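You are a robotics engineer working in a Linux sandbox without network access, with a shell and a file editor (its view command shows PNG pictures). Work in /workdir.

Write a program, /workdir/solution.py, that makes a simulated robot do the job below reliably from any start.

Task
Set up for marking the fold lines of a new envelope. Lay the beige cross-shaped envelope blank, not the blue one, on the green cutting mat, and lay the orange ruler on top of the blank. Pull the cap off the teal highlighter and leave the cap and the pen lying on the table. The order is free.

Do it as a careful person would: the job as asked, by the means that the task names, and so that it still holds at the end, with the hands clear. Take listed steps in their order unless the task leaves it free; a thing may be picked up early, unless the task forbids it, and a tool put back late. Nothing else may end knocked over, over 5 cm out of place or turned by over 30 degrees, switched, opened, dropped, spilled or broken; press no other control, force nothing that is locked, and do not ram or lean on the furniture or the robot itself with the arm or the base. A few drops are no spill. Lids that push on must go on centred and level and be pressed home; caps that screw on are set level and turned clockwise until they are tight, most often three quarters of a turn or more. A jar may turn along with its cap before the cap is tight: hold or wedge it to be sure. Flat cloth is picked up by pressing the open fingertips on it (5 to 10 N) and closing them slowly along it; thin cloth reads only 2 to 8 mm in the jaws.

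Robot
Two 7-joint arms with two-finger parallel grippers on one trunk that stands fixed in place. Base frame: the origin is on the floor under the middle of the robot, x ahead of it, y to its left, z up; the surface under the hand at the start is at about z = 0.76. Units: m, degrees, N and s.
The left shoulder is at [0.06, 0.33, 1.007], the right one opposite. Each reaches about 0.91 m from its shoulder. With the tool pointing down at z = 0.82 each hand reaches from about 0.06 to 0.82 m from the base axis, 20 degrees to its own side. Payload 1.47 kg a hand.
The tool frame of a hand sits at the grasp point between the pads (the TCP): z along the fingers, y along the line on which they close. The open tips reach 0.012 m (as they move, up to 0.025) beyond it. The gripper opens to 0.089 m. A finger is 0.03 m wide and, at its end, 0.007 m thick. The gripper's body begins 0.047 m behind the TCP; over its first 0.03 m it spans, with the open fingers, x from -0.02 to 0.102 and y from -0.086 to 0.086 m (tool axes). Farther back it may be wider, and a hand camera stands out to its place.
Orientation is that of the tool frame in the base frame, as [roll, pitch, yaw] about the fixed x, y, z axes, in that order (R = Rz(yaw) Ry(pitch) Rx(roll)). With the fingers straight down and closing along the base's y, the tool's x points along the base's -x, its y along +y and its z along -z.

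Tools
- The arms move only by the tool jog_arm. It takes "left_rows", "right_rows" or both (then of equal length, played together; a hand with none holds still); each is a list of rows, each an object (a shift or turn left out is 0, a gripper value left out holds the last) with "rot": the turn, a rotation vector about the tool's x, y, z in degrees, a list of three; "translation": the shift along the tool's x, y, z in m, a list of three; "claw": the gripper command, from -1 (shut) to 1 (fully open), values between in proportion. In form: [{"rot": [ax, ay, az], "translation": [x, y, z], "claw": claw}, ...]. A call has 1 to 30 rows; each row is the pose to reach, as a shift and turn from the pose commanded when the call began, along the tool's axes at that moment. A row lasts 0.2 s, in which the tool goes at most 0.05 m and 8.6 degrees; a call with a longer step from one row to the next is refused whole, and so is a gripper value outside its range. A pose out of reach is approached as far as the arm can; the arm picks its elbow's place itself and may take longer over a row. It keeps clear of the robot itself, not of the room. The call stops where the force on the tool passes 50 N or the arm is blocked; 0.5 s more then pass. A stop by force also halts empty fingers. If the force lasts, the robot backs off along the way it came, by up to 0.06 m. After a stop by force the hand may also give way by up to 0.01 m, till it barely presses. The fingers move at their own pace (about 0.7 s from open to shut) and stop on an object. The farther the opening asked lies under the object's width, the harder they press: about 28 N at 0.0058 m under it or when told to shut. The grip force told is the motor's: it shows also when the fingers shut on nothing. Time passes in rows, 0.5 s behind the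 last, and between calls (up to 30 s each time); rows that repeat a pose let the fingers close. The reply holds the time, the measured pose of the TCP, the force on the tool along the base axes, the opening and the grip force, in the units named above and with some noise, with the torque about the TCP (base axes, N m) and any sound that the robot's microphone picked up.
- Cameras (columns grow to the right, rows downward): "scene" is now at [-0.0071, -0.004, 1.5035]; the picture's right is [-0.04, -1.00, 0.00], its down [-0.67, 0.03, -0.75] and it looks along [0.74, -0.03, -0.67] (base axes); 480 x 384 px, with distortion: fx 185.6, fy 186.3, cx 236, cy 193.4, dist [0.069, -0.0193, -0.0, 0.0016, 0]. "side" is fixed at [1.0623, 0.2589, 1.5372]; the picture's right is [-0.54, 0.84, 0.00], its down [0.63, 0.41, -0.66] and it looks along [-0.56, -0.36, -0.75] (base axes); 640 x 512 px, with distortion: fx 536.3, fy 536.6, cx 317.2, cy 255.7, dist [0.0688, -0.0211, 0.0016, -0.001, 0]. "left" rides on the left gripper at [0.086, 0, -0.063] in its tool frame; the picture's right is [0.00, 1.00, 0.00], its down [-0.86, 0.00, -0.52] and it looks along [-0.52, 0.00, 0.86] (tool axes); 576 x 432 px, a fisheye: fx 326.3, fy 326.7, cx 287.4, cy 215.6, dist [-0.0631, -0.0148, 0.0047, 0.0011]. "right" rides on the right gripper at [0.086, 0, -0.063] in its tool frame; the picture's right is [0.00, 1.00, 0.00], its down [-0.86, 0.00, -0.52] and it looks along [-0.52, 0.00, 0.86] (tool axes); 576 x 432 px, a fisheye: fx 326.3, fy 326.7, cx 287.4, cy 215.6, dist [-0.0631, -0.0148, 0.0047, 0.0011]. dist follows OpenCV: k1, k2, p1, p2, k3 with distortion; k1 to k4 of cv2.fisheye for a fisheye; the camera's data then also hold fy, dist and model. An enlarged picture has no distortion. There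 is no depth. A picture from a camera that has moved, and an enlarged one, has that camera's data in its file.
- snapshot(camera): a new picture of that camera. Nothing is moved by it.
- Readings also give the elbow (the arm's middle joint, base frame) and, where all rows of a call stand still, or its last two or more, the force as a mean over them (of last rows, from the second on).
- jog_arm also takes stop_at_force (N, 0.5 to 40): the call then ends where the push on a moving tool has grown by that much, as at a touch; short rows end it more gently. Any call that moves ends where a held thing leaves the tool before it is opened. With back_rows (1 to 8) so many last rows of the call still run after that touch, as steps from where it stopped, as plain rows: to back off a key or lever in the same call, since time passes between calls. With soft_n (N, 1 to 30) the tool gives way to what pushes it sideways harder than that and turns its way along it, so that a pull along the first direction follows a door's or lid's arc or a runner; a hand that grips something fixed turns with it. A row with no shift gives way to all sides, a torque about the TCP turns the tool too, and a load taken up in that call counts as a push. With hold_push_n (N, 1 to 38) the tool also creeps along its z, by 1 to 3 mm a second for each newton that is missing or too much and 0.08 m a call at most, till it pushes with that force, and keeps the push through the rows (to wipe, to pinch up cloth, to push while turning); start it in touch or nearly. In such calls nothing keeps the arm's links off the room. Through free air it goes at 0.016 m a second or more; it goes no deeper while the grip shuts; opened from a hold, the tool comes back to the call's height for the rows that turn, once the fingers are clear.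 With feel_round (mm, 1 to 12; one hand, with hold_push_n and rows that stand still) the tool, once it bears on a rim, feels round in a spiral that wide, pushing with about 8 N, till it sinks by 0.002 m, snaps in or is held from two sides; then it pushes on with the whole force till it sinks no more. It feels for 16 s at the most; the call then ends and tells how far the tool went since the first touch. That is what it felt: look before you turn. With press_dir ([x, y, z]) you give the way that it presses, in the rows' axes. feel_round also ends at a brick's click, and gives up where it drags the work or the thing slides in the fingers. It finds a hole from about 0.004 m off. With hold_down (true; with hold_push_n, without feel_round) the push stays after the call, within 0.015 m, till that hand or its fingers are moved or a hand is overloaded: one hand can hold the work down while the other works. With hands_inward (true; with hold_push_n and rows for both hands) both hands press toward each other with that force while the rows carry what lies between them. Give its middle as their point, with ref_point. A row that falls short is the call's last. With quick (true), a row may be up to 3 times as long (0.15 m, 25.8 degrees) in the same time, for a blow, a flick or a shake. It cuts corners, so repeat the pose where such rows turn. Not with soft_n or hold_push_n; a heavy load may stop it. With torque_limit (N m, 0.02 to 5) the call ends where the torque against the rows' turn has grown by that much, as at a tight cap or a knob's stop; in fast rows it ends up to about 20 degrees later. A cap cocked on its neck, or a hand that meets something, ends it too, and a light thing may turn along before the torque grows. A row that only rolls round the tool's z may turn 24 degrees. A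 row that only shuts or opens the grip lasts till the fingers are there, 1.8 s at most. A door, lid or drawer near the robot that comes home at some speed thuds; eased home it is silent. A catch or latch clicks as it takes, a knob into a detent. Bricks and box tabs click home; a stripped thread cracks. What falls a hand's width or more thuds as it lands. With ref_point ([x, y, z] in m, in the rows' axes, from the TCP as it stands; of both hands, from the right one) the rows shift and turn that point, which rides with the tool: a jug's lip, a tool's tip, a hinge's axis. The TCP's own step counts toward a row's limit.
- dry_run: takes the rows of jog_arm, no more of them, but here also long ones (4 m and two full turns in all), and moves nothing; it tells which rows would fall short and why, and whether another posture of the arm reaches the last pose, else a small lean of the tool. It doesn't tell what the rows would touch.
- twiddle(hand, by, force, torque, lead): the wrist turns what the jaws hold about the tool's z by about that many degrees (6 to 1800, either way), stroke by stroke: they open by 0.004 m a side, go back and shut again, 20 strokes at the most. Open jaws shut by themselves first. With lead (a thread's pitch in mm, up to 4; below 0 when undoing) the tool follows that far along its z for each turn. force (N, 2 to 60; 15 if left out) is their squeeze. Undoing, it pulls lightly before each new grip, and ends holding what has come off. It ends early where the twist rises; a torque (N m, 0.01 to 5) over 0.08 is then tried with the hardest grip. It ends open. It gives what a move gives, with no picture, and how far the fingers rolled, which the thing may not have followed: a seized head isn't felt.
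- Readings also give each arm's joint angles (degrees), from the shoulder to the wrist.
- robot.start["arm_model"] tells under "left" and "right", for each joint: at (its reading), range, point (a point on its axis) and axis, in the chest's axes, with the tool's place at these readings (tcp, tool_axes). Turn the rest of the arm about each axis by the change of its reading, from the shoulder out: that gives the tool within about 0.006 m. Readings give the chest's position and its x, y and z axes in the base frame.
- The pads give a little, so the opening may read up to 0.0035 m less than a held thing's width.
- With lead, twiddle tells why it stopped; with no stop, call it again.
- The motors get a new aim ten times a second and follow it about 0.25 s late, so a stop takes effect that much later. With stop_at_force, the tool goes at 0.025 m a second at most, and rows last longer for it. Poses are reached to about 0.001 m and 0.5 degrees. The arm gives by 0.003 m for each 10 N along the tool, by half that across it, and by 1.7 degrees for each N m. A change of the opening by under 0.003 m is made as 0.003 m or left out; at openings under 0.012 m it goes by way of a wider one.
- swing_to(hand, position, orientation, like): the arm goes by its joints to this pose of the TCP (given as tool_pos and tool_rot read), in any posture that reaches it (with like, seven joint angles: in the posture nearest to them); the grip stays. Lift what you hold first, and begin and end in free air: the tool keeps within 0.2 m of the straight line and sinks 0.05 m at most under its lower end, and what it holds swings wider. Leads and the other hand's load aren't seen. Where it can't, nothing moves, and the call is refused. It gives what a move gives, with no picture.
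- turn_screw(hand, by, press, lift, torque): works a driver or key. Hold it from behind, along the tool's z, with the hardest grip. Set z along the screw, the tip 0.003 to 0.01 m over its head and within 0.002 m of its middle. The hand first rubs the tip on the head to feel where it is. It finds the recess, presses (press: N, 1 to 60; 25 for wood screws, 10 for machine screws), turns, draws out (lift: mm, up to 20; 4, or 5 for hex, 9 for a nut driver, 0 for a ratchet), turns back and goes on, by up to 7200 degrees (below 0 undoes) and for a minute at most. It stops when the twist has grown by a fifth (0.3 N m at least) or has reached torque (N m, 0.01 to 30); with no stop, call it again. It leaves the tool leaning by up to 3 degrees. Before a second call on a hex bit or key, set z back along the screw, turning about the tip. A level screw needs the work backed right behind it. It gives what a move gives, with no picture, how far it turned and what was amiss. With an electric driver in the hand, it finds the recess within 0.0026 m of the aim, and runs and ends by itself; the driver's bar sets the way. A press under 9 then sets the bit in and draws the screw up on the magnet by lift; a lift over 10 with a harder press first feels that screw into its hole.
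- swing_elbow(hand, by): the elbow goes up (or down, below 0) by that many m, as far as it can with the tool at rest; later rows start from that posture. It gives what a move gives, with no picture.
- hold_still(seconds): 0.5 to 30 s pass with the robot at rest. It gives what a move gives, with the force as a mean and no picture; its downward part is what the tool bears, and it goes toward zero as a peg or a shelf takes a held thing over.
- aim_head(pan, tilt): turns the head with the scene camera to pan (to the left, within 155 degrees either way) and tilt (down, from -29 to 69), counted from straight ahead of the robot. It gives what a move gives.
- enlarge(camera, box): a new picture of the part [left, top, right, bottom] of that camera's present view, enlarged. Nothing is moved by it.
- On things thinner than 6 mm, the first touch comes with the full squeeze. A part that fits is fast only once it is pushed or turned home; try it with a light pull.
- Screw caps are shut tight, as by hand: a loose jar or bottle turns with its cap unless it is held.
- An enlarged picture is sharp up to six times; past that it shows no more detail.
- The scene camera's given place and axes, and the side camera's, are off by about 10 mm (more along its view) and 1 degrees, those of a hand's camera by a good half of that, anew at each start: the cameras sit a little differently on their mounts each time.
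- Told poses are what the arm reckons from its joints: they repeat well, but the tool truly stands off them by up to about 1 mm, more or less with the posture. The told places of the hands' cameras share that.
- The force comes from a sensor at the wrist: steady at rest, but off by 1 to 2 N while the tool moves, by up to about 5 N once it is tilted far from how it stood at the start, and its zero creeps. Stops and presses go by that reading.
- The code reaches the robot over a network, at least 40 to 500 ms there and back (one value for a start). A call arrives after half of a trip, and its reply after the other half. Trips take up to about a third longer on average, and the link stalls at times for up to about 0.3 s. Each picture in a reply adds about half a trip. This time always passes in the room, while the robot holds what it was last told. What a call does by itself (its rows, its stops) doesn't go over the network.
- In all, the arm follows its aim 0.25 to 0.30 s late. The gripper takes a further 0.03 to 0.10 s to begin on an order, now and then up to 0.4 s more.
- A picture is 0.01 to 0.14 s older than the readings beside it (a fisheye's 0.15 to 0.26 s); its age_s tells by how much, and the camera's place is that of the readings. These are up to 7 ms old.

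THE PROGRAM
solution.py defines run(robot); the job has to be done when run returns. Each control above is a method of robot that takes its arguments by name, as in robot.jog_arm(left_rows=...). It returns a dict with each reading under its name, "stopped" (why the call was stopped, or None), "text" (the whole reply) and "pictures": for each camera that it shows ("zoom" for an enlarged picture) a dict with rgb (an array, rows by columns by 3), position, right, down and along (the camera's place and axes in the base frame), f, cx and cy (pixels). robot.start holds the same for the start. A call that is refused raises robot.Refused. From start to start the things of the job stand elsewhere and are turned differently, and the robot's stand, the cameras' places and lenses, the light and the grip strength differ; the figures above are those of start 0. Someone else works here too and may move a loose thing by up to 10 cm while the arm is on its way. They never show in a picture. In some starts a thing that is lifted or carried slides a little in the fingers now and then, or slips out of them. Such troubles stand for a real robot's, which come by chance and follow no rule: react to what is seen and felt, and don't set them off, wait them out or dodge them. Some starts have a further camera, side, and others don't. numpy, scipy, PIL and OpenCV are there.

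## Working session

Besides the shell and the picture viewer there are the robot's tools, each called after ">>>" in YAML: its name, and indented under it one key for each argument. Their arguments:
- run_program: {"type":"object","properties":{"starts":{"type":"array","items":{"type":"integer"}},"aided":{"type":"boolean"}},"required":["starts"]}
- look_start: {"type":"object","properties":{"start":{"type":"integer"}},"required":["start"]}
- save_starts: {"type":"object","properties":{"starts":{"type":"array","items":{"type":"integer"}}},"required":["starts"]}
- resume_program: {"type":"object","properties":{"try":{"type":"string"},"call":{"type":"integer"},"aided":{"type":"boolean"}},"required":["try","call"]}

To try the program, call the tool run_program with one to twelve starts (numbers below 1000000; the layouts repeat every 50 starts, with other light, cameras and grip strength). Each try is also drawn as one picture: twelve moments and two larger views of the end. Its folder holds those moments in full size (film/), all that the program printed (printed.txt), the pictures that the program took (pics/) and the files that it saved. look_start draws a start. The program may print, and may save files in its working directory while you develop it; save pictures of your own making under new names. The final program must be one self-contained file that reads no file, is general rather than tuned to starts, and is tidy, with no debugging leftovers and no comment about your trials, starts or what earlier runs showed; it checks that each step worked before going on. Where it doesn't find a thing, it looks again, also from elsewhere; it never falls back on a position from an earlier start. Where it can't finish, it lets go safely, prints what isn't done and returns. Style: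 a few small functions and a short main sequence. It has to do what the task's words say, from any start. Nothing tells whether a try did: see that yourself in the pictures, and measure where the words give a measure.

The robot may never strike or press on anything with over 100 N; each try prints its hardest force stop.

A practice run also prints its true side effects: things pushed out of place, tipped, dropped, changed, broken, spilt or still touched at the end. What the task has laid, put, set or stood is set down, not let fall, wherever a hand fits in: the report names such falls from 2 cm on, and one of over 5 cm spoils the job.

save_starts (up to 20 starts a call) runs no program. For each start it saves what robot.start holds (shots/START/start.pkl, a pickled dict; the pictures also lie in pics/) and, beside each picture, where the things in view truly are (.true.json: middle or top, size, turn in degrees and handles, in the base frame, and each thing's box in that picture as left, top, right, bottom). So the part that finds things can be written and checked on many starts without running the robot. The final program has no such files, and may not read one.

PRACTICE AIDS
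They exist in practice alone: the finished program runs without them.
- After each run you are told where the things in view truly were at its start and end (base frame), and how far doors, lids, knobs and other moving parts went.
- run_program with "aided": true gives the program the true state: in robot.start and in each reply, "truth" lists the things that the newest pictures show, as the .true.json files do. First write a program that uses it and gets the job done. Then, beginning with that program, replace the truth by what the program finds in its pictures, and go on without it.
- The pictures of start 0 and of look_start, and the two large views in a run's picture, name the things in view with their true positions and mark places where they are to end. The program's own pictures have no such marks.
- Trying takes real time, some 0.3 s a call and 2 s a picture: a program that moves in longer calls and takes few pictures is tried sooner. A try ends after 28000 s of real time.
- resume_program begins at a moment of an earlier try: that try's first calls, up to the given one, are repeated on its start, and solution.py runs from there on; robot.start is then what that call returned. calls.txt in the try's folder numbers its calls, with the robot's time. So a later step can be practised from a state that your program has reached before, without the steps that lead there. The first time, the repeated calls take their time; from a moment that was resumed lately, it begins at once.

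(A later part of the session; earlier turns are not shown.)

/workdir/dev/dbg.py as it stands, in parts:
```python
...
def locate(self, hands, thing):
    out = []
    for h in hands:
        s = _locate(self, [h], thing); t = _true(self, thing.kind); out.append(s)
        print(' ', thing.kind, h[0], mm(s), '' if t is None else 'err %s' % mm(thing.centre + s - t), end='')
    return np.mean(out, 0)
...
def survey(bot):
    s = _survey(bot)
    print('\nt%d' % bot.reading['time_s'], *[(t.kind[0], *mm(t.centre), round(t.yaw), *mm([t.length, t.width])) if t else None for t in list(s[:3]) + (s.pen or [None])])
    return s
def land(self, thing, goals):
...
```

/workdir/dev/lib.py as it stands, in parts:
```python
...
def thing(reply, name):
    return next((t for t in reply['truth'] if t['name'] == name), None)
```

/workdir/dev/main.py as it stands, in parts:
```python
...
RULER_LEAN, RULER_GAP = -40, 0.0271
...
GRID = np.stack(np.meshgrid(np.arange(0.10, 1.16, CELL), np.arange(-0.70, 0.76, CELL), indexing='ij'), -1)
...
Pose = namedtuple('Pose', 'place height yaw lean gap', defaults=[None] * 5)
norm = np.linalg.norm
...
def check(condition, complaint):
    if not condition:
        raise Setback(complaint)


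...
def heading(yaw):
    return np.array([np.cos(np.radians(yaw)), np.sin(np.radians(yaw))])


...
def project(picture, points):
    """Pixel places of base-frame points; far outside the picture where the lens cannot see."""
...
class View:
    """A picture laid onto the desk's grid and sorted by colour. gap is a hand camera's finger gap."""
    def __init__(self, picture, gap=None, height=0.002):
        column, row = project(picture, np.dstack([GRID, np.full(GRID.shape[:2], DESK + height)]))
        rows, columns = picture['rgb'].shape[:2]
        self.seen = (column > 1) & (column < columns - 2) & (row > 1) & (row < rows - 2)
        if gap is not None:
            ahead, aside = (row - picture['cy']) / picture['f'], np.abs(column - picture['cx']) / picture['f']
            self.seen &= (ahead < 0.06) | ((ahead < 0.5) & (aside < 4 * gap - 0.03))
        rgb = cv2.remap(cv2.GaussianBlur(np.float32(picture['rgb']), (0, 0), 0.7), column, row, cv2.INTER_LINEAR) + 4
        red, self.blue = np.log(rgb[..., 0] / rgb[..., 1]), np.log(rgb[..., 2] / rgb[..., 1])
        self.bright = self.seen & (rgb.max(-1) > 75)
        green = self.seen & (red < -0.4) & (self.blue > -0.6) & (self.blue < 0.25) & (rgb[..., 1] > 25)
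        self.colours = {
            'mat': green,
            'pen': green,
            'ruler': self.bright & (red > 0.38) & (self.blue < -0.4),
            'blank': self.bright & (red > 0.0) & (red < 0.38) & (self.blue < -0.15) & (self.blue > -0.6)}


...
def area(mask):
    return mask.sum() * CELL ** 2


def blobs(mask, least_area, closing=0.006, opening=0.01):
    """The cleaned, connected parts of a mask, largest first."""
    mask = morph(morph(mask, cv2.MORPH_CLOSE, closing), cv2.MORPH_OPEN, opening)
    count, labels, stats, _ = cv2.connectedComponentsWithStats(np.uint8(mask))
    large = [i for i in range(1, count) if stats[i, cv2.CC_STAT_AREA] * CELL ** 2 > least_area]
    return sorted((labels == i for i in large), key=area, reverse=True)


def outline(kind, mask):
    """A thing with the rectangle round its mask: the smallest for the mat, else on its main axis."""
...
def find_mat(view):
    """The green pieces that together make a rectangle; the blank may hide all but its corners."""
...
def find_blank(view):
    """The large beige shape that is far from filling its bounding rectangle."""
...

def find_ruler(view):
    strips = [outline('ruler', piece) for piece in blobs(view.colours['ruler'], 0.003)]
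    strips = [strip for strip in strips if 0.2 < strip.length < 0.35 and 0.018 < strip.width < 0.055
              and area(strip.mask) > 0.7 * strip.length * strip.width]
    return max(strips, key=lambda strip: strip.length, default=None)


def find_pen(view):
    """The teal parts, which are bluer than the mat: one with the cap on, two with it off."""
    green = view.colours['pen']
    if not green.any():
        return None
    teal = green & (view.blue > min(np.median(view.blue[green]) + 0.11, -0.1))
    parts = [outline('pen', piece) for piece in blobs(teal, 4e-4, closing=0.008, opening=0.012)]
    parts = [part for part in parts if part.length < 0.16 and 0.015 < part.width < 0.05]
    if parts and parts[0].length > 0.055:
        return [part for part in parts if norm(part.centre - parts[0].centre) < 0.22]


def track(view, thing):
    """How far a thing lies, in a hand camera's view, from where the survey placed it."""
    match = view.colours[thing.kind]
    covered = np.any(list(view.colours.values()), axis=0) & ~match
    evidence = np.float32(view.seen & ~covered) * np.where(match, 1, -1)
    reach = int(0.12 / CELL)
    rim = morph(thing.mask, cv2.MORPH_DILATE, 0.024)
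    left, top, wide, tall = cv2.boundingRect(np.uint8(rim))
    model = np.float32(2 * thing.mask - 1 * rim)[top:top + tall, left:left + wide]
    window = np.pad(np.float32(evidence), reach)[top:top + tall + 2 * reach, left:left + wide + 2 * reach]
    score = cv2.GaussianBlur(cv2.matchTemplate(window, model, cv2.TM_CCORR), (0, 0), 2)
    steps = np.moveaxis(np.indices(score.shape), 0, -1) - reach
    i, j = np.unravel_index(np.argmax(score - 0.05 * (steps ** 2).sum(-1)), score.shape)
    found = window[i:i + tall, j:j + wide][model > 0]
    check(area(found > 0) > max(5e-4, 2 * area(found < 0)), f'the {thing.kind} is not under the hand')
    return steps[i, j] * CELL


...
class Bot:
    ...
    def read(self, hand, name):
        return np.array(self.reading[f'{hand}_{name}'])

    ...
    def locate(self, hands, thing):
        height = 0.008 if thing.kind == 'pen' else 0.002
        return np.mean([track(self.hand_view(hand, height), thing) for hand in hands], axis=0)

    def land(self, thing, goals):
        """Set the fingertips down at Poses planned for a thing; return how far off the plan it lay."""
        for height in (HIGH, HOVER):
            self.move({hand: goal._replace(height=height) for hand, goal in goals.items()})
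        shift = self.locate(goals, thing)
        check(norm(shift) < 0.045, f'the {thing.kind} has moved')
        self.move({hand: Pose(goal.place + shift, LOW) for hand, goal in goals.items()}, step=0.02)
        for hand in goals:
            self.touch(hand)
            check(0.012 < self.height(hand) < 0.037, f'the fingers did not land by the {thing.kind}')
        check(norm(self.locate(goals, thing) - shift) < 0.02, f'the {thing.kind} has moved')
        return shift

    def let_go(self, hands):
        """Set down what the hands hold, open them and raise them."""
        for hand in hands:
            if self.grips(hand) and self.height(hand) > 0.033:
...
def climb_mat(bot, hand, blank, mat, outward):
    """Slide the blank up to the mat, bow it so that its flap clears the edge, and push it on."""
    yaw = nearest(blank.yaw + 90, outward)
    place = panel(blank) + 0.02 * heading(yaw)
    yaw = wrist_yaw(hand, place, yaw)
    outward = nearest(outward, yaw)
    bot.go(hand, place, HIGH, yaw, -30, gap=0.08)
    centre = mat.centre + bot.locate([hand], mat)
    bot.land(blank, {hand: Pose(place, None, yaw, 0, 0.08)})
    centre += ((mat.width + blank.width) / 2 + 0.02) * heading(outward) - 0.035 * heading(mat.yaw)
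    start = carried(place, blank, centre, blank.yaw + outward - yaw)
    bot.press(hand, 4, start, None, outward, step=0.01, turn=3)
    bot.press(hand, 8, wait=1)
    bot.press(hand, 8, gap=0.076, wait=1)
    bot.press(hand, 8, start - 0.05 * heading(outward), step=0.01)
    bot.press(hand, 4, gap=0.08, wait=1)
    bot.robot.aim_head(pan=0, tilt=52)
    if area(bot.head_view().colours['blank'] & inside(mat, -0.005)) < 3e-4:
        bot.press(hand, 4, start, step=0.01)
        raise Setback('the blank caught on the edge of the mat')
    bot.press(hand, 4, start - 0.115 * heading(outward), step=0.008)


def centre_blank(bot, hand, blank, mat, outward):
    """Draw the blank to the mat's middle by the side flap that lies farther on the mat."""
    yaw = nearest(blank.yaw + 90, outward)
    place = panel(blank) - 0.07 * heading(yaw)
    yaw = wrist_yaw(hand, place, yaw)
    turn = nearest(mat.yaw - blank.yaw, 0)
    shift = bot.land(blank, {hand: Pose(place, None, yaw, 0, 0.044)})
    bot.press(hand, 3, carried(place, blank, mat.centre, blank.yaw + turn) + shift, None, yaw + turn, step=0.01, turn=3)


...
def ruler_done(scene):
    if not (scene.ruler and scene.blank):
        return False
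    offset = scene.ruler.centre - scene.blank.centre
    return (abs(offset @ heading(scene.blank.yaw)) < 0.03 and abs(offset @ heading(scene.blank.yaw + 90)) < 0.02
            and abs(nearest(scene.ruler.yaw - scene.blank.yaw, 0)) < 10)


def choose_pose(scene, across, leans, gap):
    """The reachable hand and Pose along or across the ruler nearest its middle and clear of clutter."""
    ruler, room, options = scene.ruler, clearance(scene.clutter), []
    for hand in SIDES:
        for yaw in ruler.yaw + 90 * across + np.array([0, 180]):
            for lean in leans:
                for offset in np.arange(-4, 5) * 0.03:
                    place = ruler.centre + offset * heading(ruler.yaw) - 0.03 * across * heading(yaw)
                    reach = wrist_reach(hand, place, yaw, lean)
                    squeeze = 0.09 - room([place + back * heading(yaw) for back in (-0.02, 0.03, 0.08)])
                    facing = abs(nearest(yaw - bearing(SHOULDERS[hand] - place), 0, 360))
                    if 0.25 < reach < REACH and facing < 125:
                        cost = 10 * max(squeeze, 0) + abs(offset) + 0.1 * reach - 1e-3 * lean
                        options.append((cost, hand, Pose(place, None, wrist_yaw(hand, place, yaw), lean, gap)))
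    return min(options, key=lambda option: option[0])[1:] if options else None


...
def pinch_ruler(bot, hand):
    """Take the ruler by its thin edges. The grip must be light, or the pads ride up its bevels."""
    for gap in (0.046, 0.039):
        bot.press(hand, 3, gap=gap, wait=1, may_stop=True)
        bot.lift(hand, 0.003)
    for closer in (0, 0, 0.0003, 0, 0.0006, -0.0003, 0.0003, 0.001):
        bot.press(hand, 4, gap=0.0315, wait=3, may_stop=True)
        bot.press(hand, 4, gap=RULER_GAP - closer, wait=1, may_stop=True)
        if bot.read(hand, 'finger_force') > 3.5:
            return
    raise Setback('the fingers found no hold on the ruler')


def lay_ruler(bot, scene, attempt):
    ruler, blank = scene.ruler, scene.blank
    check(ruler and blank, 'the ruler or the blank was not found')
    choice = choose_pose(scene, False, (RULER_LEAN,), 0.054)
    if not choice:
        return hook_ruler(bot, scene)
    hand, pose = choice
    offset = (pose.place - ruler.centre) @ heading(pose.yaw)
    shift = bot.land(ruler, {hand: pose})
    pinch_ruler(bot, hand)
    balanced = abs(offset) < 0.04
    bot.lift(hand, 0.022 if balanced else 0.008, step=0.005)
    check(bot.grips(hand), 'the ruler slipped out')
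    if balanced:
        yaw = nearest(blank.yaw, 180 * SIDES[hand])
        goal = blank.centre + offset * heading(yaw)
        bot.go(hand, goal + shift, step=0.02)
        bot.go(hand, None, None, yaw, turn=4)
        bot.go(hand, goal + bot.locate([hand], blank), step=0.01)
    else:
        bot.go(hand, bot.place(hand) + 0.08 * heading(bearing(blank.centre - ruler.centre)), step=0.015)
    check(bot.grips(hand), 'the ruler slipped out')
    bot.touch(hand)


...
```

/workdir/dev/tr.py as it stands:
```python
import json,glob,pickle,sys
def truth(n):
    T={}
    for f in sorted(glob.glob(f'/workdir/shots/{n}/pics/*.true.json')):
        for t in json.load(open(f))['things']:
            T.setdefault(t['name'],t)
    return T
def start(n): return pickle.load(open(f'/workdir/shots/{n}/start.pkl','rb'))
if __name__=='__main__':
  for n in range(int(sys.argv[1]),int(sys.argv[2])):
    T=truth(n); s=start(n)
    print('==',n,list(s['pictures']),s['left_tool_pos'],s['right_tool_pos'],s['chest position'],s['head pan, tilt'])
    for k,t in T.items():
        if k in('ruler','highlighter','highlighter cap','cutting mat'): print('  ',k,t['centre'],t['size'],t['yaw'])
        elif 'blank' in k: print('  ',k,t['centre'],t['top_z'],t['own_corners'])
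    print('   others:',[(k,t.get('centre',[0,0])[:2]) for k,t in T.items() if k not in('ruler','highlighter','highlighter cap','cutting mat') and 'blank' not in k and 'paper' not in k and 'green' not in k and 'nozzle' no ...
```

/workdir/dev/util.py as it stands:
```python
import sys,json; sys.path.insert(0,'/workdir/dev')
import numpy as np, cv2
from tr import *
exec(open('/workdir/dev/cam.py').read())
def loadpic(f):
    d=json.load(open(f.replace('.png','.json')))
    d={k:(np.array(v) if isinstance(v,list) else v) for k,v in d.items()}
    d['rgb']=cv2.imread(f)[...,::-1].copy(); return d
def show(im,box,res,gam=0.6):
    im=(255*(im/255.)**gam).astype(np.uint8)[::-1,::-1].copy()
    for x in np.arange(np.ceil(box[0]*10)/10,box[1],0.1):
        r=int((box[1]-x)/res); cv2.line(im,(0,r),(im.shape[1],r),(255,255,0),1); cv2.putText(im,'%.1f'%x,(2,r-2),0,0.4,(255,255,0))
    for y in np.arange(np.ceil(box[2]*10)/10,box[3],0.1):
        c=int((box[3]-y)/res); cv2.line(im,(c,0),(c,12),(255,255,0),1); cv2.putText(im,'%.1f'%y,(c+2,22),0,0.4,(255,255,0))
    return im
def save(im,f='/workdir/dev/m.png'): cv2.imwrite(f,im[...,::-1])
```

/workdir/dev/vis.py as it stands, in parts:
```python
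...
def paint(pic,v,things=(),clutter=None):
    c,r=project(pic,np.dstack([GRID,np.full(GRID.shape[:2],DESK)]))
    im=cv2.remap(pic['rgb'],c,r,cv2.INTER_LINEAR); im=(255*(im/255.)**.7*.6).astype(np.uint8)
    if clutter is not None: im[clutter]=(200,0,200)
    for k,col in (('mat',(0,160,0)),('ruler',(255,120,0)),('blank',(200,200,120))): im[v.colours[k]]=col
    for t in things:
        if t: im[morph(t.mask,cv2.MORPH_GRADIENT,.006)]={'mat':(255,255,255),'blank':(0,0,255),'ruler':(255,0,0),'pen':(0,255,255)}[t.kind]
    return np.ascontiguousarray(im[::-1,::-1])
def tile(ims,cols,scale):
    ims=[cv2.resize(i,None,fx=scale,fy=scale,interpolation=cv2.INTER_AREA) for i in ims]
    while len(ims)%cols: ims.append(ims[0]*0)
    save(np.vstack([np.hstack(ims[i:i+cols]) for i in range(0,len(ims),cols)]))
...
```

View /workdir/dev/m.png

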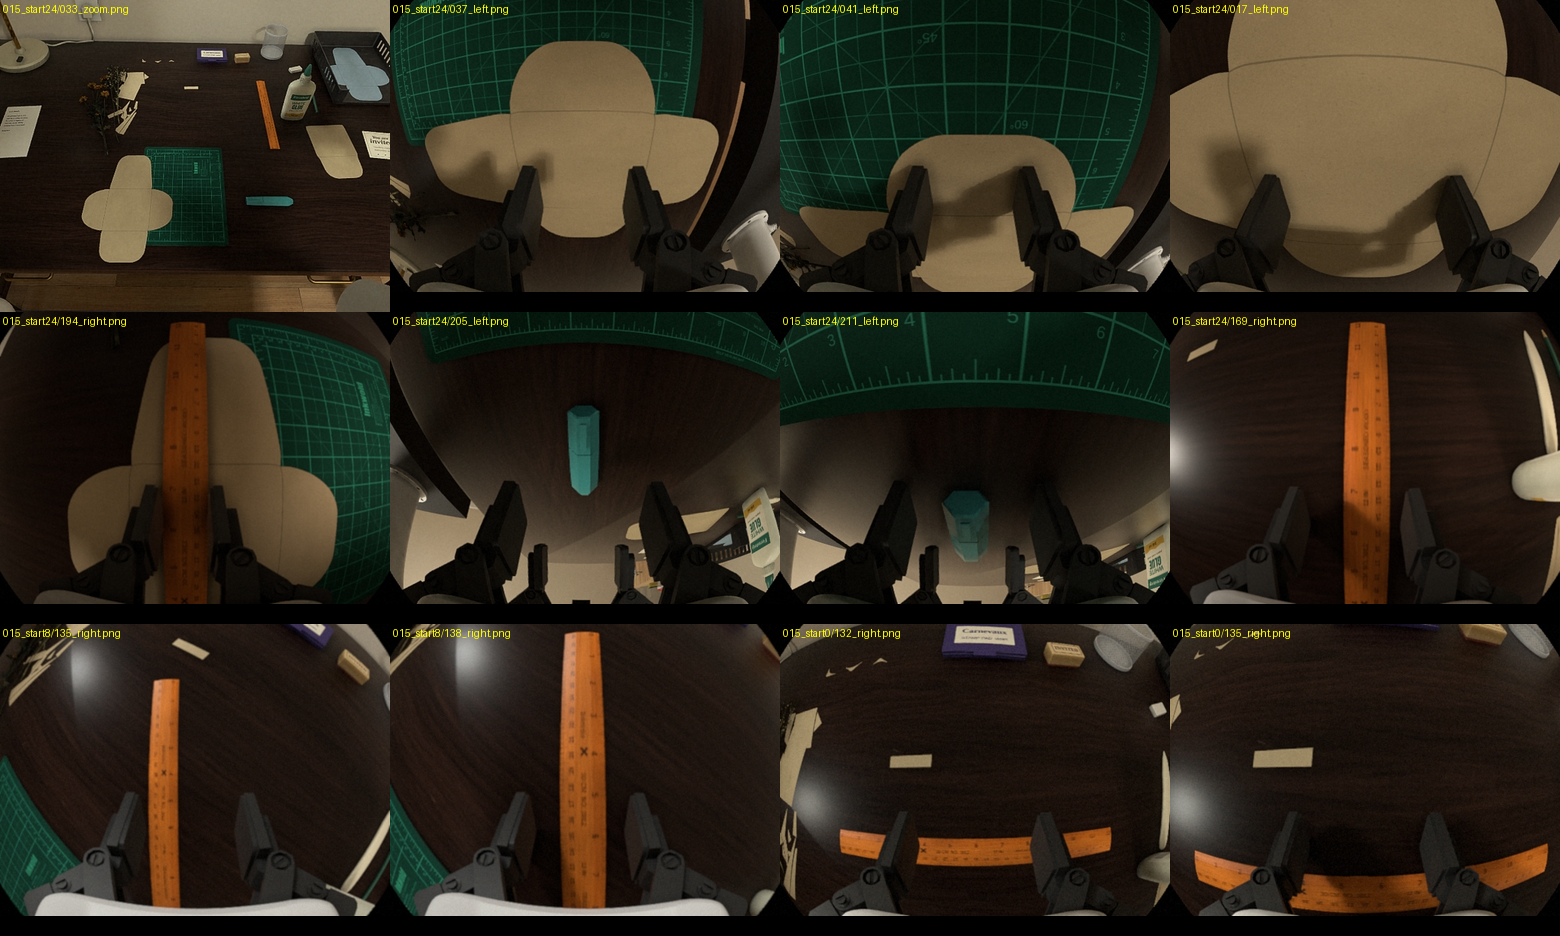

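```bash
cd /workdir; cat > dev/col2.py <<'EOF'
import sys; sys.path.insert(0,'/workdir/dev')
from vis import *
def feats(pic,P):
    c,r=project(pic,np.c_[P,np.full(len(P),.762)])
    H,W=pic['rgb'].shape[:2]
    ok=(c>1)&(c<W-2)&(r>1)&(r<(235 if pic.get('model')=='fisheye' else H-2))
    if ok.sum()<len(P)*.6: return None
    im=cv2.GaussianBlur(np.float32(pic['rgb']),(0,0),.7)+4
    v=np.median(im[r[ok].astype(int),c[ok].astype(int)],0)
    R,B=np.log(v[0]/v[1]),np.log(v[2]/v[1]); return [R,B,R+B,v.max()]
rng=np.random.default_rng(0); S={}
for n in range(40):
    T=truth(n); M=np.array(T['green mat']['top'][:2]); s=start(n)
    Ru=T['ruler']
    regs={'blank':M+[0,.27]+rng.uniform(-.03,.03,(60,2)),'mat':M+rng.uniform(-.08,.08,(60,2)),'desk':M+[-.08,.14]+rng.uniform(-.008,.008,(60,2)),'desk2':M+[-.1,-.3]+rng.uniform(-.03,.03,(60,2)),
      'pen':M+[-.03,-.222]+rng.uniform(-1,1,(60,2))*[.003,.035],'ruler':np.array(Ru['centre'][:2])+np.outer(rng.uniform(-.12,.12,60),heading(Ru['yaw']))}
    for cam,pic in s['pictures'].items():
        if cam=='side': continue
        for k,P in regs.items():
            f=feats(pic,P)
            if f: S.setdefault((k,'head' if cam=='scene' else 'hand'),[]).append(f)
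np.set_printoptions(precision=2,suppress=True,linewidth=200)
for k in sorted(S): a=np.array(S[k]); print(k,len(a),*[np.percentile(a[:,i],[0,5,50,95,100]) for i in range(4)])
pic=loadpic('runs/015_start24/pics/194_right.png'); im=cv2.GaussianBlur(np.float32(pic['rgb']),(0,0),1.5)+4
for p in ((80,230),(150,350),(280,150),(280,450),(330,210),(100,50),(150,480),(100,285)): v=im[p]; print(p,v,np.log(v[0]/v[1]).round(2),np.log(v[2]/v[1]).round(2))
EOF
python dev/col2.py
```

```text
('blank', 'hand') 38 [0.11 0.12 0.17 0.23 0.25] [-0.39 -0.37 -0.31 -0.25 -0.23] [-0.19 -0.18 -0.15 -0.11 -0.09] [101.78 120.09 140.28 175.16 193.44]
('blank', 'head') 40 [0.1  0.12 0.16 0.22 0.23] [-0.36 -0.36 -0.32 -0.26 -0.25] [-0.2  -0.19 -0.15 -0.12 -0.11] [103.53 117.45 143.55 174.04 178.06]
('desk', 'hand') 42 [0.31 0.32 0.43 0.53 0.55] [-0.38 -0.37 -0.3  -0.19 -0.17] [0.05 0.11 0.14 0.22 0.25] [25.83 28.32 33.6  42.82 48.  ]
('desk', 'head') 40 [0.12 0.39 0.47 0.55 0.59] [-0.41 -0.4  -0.32 -0.22 -0.16] [-0.16  0.03  0.14  0.24  0.24] [26.15 27.29 33.81 42.85 48.83]
('desk2', 'hand') 24 [0.2  0.24 0.33 0.48 0.5 ] [-0.37 -0.36 -0.24 -0.1  -0.08] [0.03 0.04 0.11 0.16 0.21] [16.8  21.46 30.27 44.39 50.88]
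('desk2', 'head') 40 [0.37 0.38 0.45 0.52 0.55] [-0.43 -0.41 -0.34 -0.22 -0.18] [0.   0.02 0.12 0.21 0.25] [18.7  19.08 25.88 39.21 43.35]
('mat', 'hand') 69 [-1.14 -1.07 -0.99 -0.91 -0.88] [-0.37 -0.34 -0.29 -0.21 -0.19] [-1.38 -1.37 -1.27 -1.19 -1.13] [46.36 48.86 58.28 69.72 80.18]
('mat', 'head') 40 [-1.14 -1.1  -1.01 -0.94 -0.87] [-0.33 -0.32 -0.29 -0.23 -0.2 ] [-1.42 -1.37 -1.3  -1.22 -1.17] [50.55 52.59 60.59 71.78 75.82]
('pen', 'hand') 58 [-0.87 -0.81 -0.76 -0.68 -0.31] [-0.21 -0.12 -0.05  0.01  0.05] [-0.88 -0.86 -0.81 -0.72 -0.52] [ 44.84  75.49 123.55 150.54 180.74]
('pen', 'head') 40 [-0.73 -0.69 -0.55  0.17  0.45] [-0.36 -0.29 -0.06 -0.01  0.01] [-0.8  -0.74 -0.6  -0.1   0.1 ] [ 21.74  22.74 114.15 148.07 164.15]
('ruler', 'hand') 6 [0.44 0.47 0.59 0.67 0.69] [-1.15 -1.15 -1.05 -0.53 -0.42] [-0.51 -0.51 -0.45 -0.06  0.02] [182.05 183.68 201.78 237.76 243.89]
('ruler', 'head') 40 [0.35 0.38 0.57 0.65 0.73] [-1.03 -0.99 -0.82 -0.32 -0.23] [-0.47 -0.37 -0.24  0.06  0.12] [ 33.67  39.32 136.45 207.43 216.95]
(80, 230) [65.31 49.71 30.16] 0.27 -0.5
(150, 350) [84.36 65.   41.02] 0.26 -0.46
(280, 150) [82.29 63.3  39.68] 0.26 -0.47
(280, 450) [126.23 102.63  71.54] 0.21 -0.36
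(330, 210) [22.56 18.72 13.88] 0.19 -0.3
(100, 50) [22.35 14.12  9.64] 0.46 -0.38
(150, 480) [20.98 55.13 40.36] -0.97 -0.31
(100, 285) [92.64 44.53 11.9 ] 0.73 -1.32
```

```bash
cd /workdir; python - <<'EOF'
s=open('dev/main.py').read()
def rep(a,b):
    global s
    assert a in s, a
    s=s.replace(a,b)
rep("""        self.bright = self.seen & (rgb.max(-1) > 75)
        green = self.seen & (red < -0.4) & (self.blue > -0.6) & (self.blue < 0.25) & (rgb[..., 1] > 25)
        self.colours = {
            'mat': green,
            'pen': green,
            'ruler': self.bright & (red > 0.38) & (self.blue < -0.4),
            'blank': self.bright & (red > 0.0) & (red < 0.38) & (self.blue < -0.15) & (self.blue > -0.6)}
""","""        level = rgb.max(-1)
        self.bright = self.seen & (level > 75)
        lit = self.seen & (level > 55) & (level > 0.45 * cv2.dilate(level, np.ones((9, 9))))
        green = self.seen & (red < -0.4) & (self.blue > -0.6) & (self.blue < 0.25) & (level > 25)
        self.colours = {
            'mat': green,
            'pen': green,
            'ruler': lit & (red > 0.38) & (red + self.blue < 0.0),
            'blank': lit & (red > 0.0) & (red < 0.38) & (red + self.blue < -0.03) & (self.blue > -0.7)}
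""")
rep("""    match = view.colours[thing.kind]
    covered = np.any(list(view.colours.values()), axis=0) & ~match
    evidence = np.float32(view.seen & ~covered) * np.where(match, 1, -1)
""","""    evidence = view.seen * np.where(view.colours[thing.kind], 1, -1)
    for cover in {'mat': ['blank', 'ruler'], 'blank': ['ruler']}.get(thing.kind, []):
        evidence[view.colours[cover]] = 0
""")
rep("""        check(norm(self.locate(goals, thing) - shift) < 0.02, f'the {thing.kind} has moved')
        return shift
""","""        return shift

    def confirm(self, hand, thing, shift):
        check(norm(self.locate([hand], thing) - shift) < 0.02, f'the {thing.kind} has moved')
""")
rep("""    bot.land(blank, {hand: Pose(place, None, yaw, 0, 0.08)})
""","""    bot.confirm(hand, blank, bot.land(blank, {hand: Pose(place, None, yaw, 0, 0.08)}))
""")
rep("""    shift = bot.land(blank, {hand: Pose(place, None, yaw, 0, 0.044)})
""","""    shift = bot.land(blank, {hand: Pose(place, None, yaw, 0, 0.044)})
    bot.confirm(hand, blank, shift)
""")
rep("""    shift = bot.land(ruler, {hand: pose})
""","""    shift = bot.land(ruler, {hand: pose})
    bot.confirm(hand, ruler, shift)
""")
rep("(RULER_LEAN,), 0.054)","(RULER_LEAN,), 0.066)")
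rep("for gap in (0.046, 0.039):","for gap in (0.057, 0.048, 0.039):")
rep("- 0.03 * across * heading(yaw)","- 0.035 * across * heading(yaw)")
rep("heading(scene.blank.yaw + 90)) < 0.02\n","heading(scene.blank.yaw + 90)) < 0.025\n")
open('dev/main.py','w').write(s)
EOF
cat > dev/t1.py <<'EOF'
import sys; sys.path.insert(0,'/workdir/dev')
from vis import *
mm = lambda v: np.round(np.array(v) * 1000).astype(int).tolist()
def t(run,z,kind,items):
    P=f'runs/{run}/pics/'; v=View(loadpic(P+z+'_zoom.png'))
    th={'mat':find_mat,'blank':find_blank,'ruler':find_ruler,'pen':lambda v:find_pen(v)[0]}[kind](v)
    print(run,kind,mm([*th.centre,th.length,th.width]),round(th.yaw,1),end=': ')
    for f,gap in items:
        try: print(mm(track(View(loadpic(P+f+'.png'),gap),th)),end=' ')
        except Setback as e: print('lost',end=' ')
    print()
t('015_start24','006','mat',[('009_left',.08)])
t('015_start24','006','blank',[('013_left',.08),('017_left',.08)])
t('015_start24','033','blank',[('037_left',.044),('041_left',.044)])
t('015_start24','162','blank',[('194_right',.027)])
t('015_start24','162','ruler',[('165_right',.054),('169_right',.054)])
t('015_start24','202','pen',[('205_left',.062),('206_right',.062)])
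import os
for r in ('015_start8','015_start0'):
    fs=sorted(f[:-4] for f in os.listdir(f'runs/{r}/pics') if f.endswith('png')); i=[k for k,f in enumerate(fs) if 'right' in f][1]
    t(r,fs[i-1][:3],'ruler',[(fs[i],.06),(fs[i+1],.06)])
    z=[f for f in fs if 'zoom' in f][2]; i=fs.index(z); t(r,z[:3],'blank',[(fs[i+1],.044),(fs[i+2],.044)])
EOF
python dev/t1.py; cat dev/main.py dev/dbg.py > solution.py
```

```text
015_start24 mat [450, 23, 308, 226] 0.0: [4, -32] 
015_start24 blank [462, 297, 324, 233] -11.3: [-2, -40] [0, -36] 
015_start24 blank [413, 162, 318, 228] -0.1: [4, -36] [2, -34] 
015_start24 blank [415, 162, 318, 228] -0.2: [2, -22] 
015_start24 ruler [706, -180, 320, 32] -0.8: [4, -12] [-4, -12] 
015_start24 pen [418, -205, 122, 32] 89.4: [2, -8] [8, -10] 
015_start8 ruler [663, -152, 324, 36] 39.1: [-18, 22] lost 
015_start8 blank [371, 120, 319, 227] -1.9: [-12, 2] [-12, 4] 
015_start0 ruler [812, -96, 312, 38] -88.7: [18, 0] lost 
015_start0 blank [455, 132, 310, 224] -0.2: [12, -2] [12, -4] 
```

```bash
cd /workdir; cat > dev/t2.py <<'EOF'
import sys; sys.path.insert(0,'/workdir/dev')
from vis import *
import os
r='015_start8'; P=f'runs/{r}/pics/'
fs=sorted(f[:-4] for f in os.listdir(P) if f.endswith('png')); i=[k for k,f in enumerate(fs) if 'right' in f][1]
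ims=[]
for f,g in ((fs[i-1],None),(fs[i],.054),(fs[i+1],.054)):
    pic=loadpic(P+f+'.png'); v=View(pic,g)
    th=[find_mat(v),find_blank(v),find_ruler(v)]+(find_pen(v) or []) if g is None else th
    im=paint(pic,v,th); im[~v.seen[::-1,::-1]]//=3; ims.append(im[60:,130:620])
tile(ims,3,1)
EOF
python dev/t2.py
```

```text
(no output)
```

View /workdir/dev/m.png

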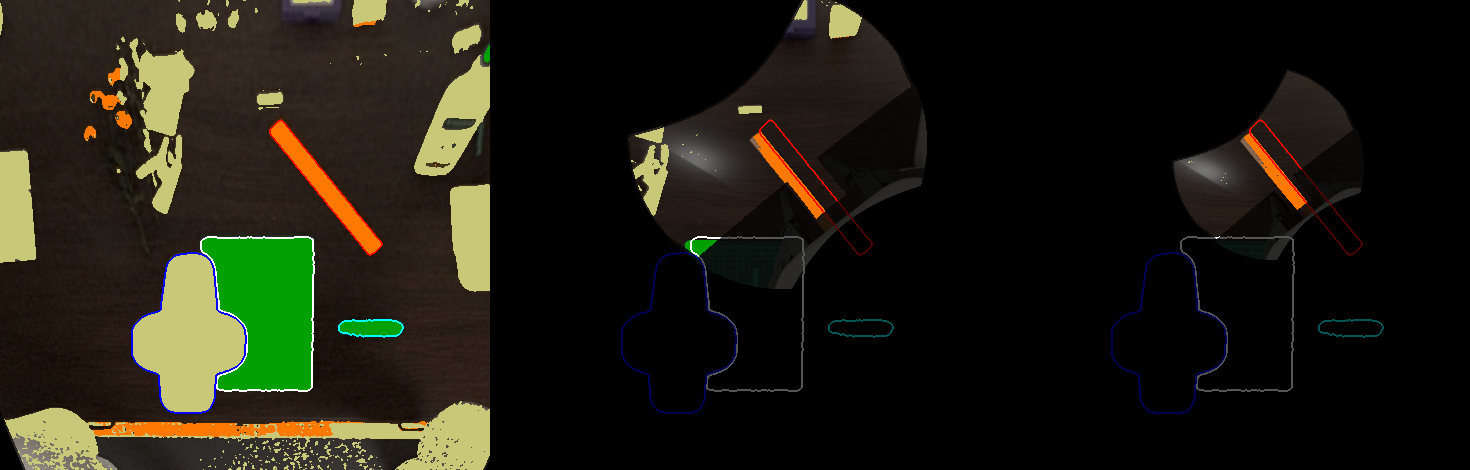

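```bash
cd /workdir; python - <<'EOF'
s=open('dev/main.py').read()
def rep(a,b):
    global s
    assert a in s, a
    s=s.replace(a,b)
rep("red, self.blue = np.log(rgb[..., 0] / rgb[..., 1]), np.log(rgb[..., 2] / rgb[..., 1])","red, blue = np.log(rgb[..., 0] / rgb[..., 1]), np.log(rgb[..., 2] / rgb[..., 1])\n        self.red, self.blue = red, blue")
rep("(self.blue > -0.6) & (self.blue < 0.25)","(blue > -0.6) & (blue < 0.25)")
rep("lit & (red > 0.38) & (red + self.blue < 0.0)","lit & (red > 0.35) & (red + blue < 0.0)")
rep("(red < 0.38) & (red + self.blue < -0.03) & (self.blue > -0.7)","(red < 0.35) & (red + blue < -0.03) & (blue > -0.7)")
rep("max(5e-4, 2 * area(found < 0))","max(5e-4, area(found < 0))")
rep("- 0.035 * heading(mat.yaw)","- 0.03 * heading(mat.yaw)")
open('dev/main.py','w').write(s)
EOF
cat > dev/t3.py <<'EOF'
import sys; sys.path.insert(0,'/workdir/dev')
from vis import *
F=[];R=[]
pics=[start(n)['pictures']['scene'] for n in range(40)]+[loadpic(f'runs/015_start{n}/pics/006_zoom.png') for n in (0,8,24)]
for pic in pics:
    v=View(pic)
    m=v.colours['ruler']&(GRID[...,0]<.24)
    if area(m)>.002: F.append([np.median(v.red[m]),np.median(v.blue[m]),area(m)])
    r=find_ruler(v)
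    if r: R.append([np.median(v.red[r.mask]),np.median(v.blue[r.mask]),r.width,r.length,r.centre[0]])
np.set_printoptions(precision=3,suppress=True,linewidth=200)
print(len(F),np.percentile(F,[0,50,90,100],axis=0)); print(len(R),np.percentile(R,[0,10,50,100],axis=0))
EOF
python dev/t3.py; python dev/t1.py | tail -4
```

```text
015_start8 ruler [663, -152, 324, 36] 39.1: [-18, 22] [-22, 18] 
015_start8 blank [371, 120, 319, 227] -1.9: [-12, 2] [-12, 4] 
015_start0 ruler [812, -96, 312, 38] -88.7: [18, 0] lost 
015_start0 blank [455, 132, 310, 224] -0.2: [12, -2] [12, -4] Traceback (most recent call last):
  File "/workdir/dev/t3.py", line 4, in <module>
    pics=[start(n)['pictures']['scene'] for n in range(40)]+[loadpic(f'runs/015_start{n}/pics/006_zoom.png') for n in (0,8,24)]
                                                             ~~~~~~~^^^^^^^^^^^^^^^^^^^^^^^^^^^^^^^^^^^^^^^^
  File "/workdir/dev/util.py", line 6, in loadpic
    d=json.load(open(f.replace('.png','.json')))
                ~~~~^^^^^^^^^^^^^^^^^^^^^^^^^^^
FileNotFoundError: [Errno 2] No such file or directory: 'runs/015_start0/pics/006_zoom.json'
```

```bash
cd /workdir; sed -i "s|\[loadpic(f'runs/015_start{n}/pics/006_zoom.png') for n in (0,8,24)\]|[loadpic(sorted(glob.glob(f'runs/015_start{n}/pics/*_zoom.png'))[0]) for n in (0,8,24)]|" dev/t3.py; python dev/t3.py
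```

```text
42 [[ 0.36  -0.707  0.002]
 [ 0.386 -0.639  0.022]
 [ 0.411 -0.586  0.048]
 [ 0.446 -0.551  0.06 ]]
37 [[ 0.518 -0.985  0.031  0.306  0.583]
 [ 0.536 -0.887  0.036  0.312  0.649]
 [ 0.566 -0.836  0.043  0.324  0.713]
 [ 0.635 -0.745  0.055  0.342  0.835]]
```

```bash
cd /workdir; python - <<'EOF'
s=open('dev/main.py').read()
a=s[s.index("def find_ruler"):s.index("def find_pen")]
s=s.replace(a,'''def find_ruler(view):
    """The long straight strip that is a deeper orange than a wooden floor."""
    for piece in blobs(view.colours['ruler'], 0.003):
        ruler = outline('ruler', piece)
        if 0.2 < ruler.length < 0.35 and 0.018 < ruler.width < 0.06 and np.median(view.red[piece]) > 0.47:
            return ruler


''')
open('dev/main.py','w').write(s)
s=open('dev/dbg.py').read()
s=s.replace("print('\\nt%d' % bot.reading['time_s'], *[(t.kind[0], *mm(t.centre), round(t.yaw), *mm([t.length, t.width])) if t else None for t in list(s[:3]) + (s.pen or [None])])",
"print('\\nt%d' % bot.reading['time_s'], *['%s%d,%d,%d' % (t.kind[0], *mm(t.centre), round(t.yaw)) if t else None for t in list(s[:3]) + (s.pen or [None])])")
s=s.replace("print(' ', thing.kind, h[0], mm(s), '' if t is None else 'err %s' % mm(thing.centre + s - t), end='')","print(' %s%s' % (thing.kind[0], mm(s)), end='' if t is None else 'e%s' % mm(thing.centre + s - t))")
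s+="ATTEMPTS = 5\n"
open('dev/dbg.py','w').write(s)
EOF
cat dev/main.py dev/dbg.py > solution.py; python -c "import solution"
```

```text
(no output)
```

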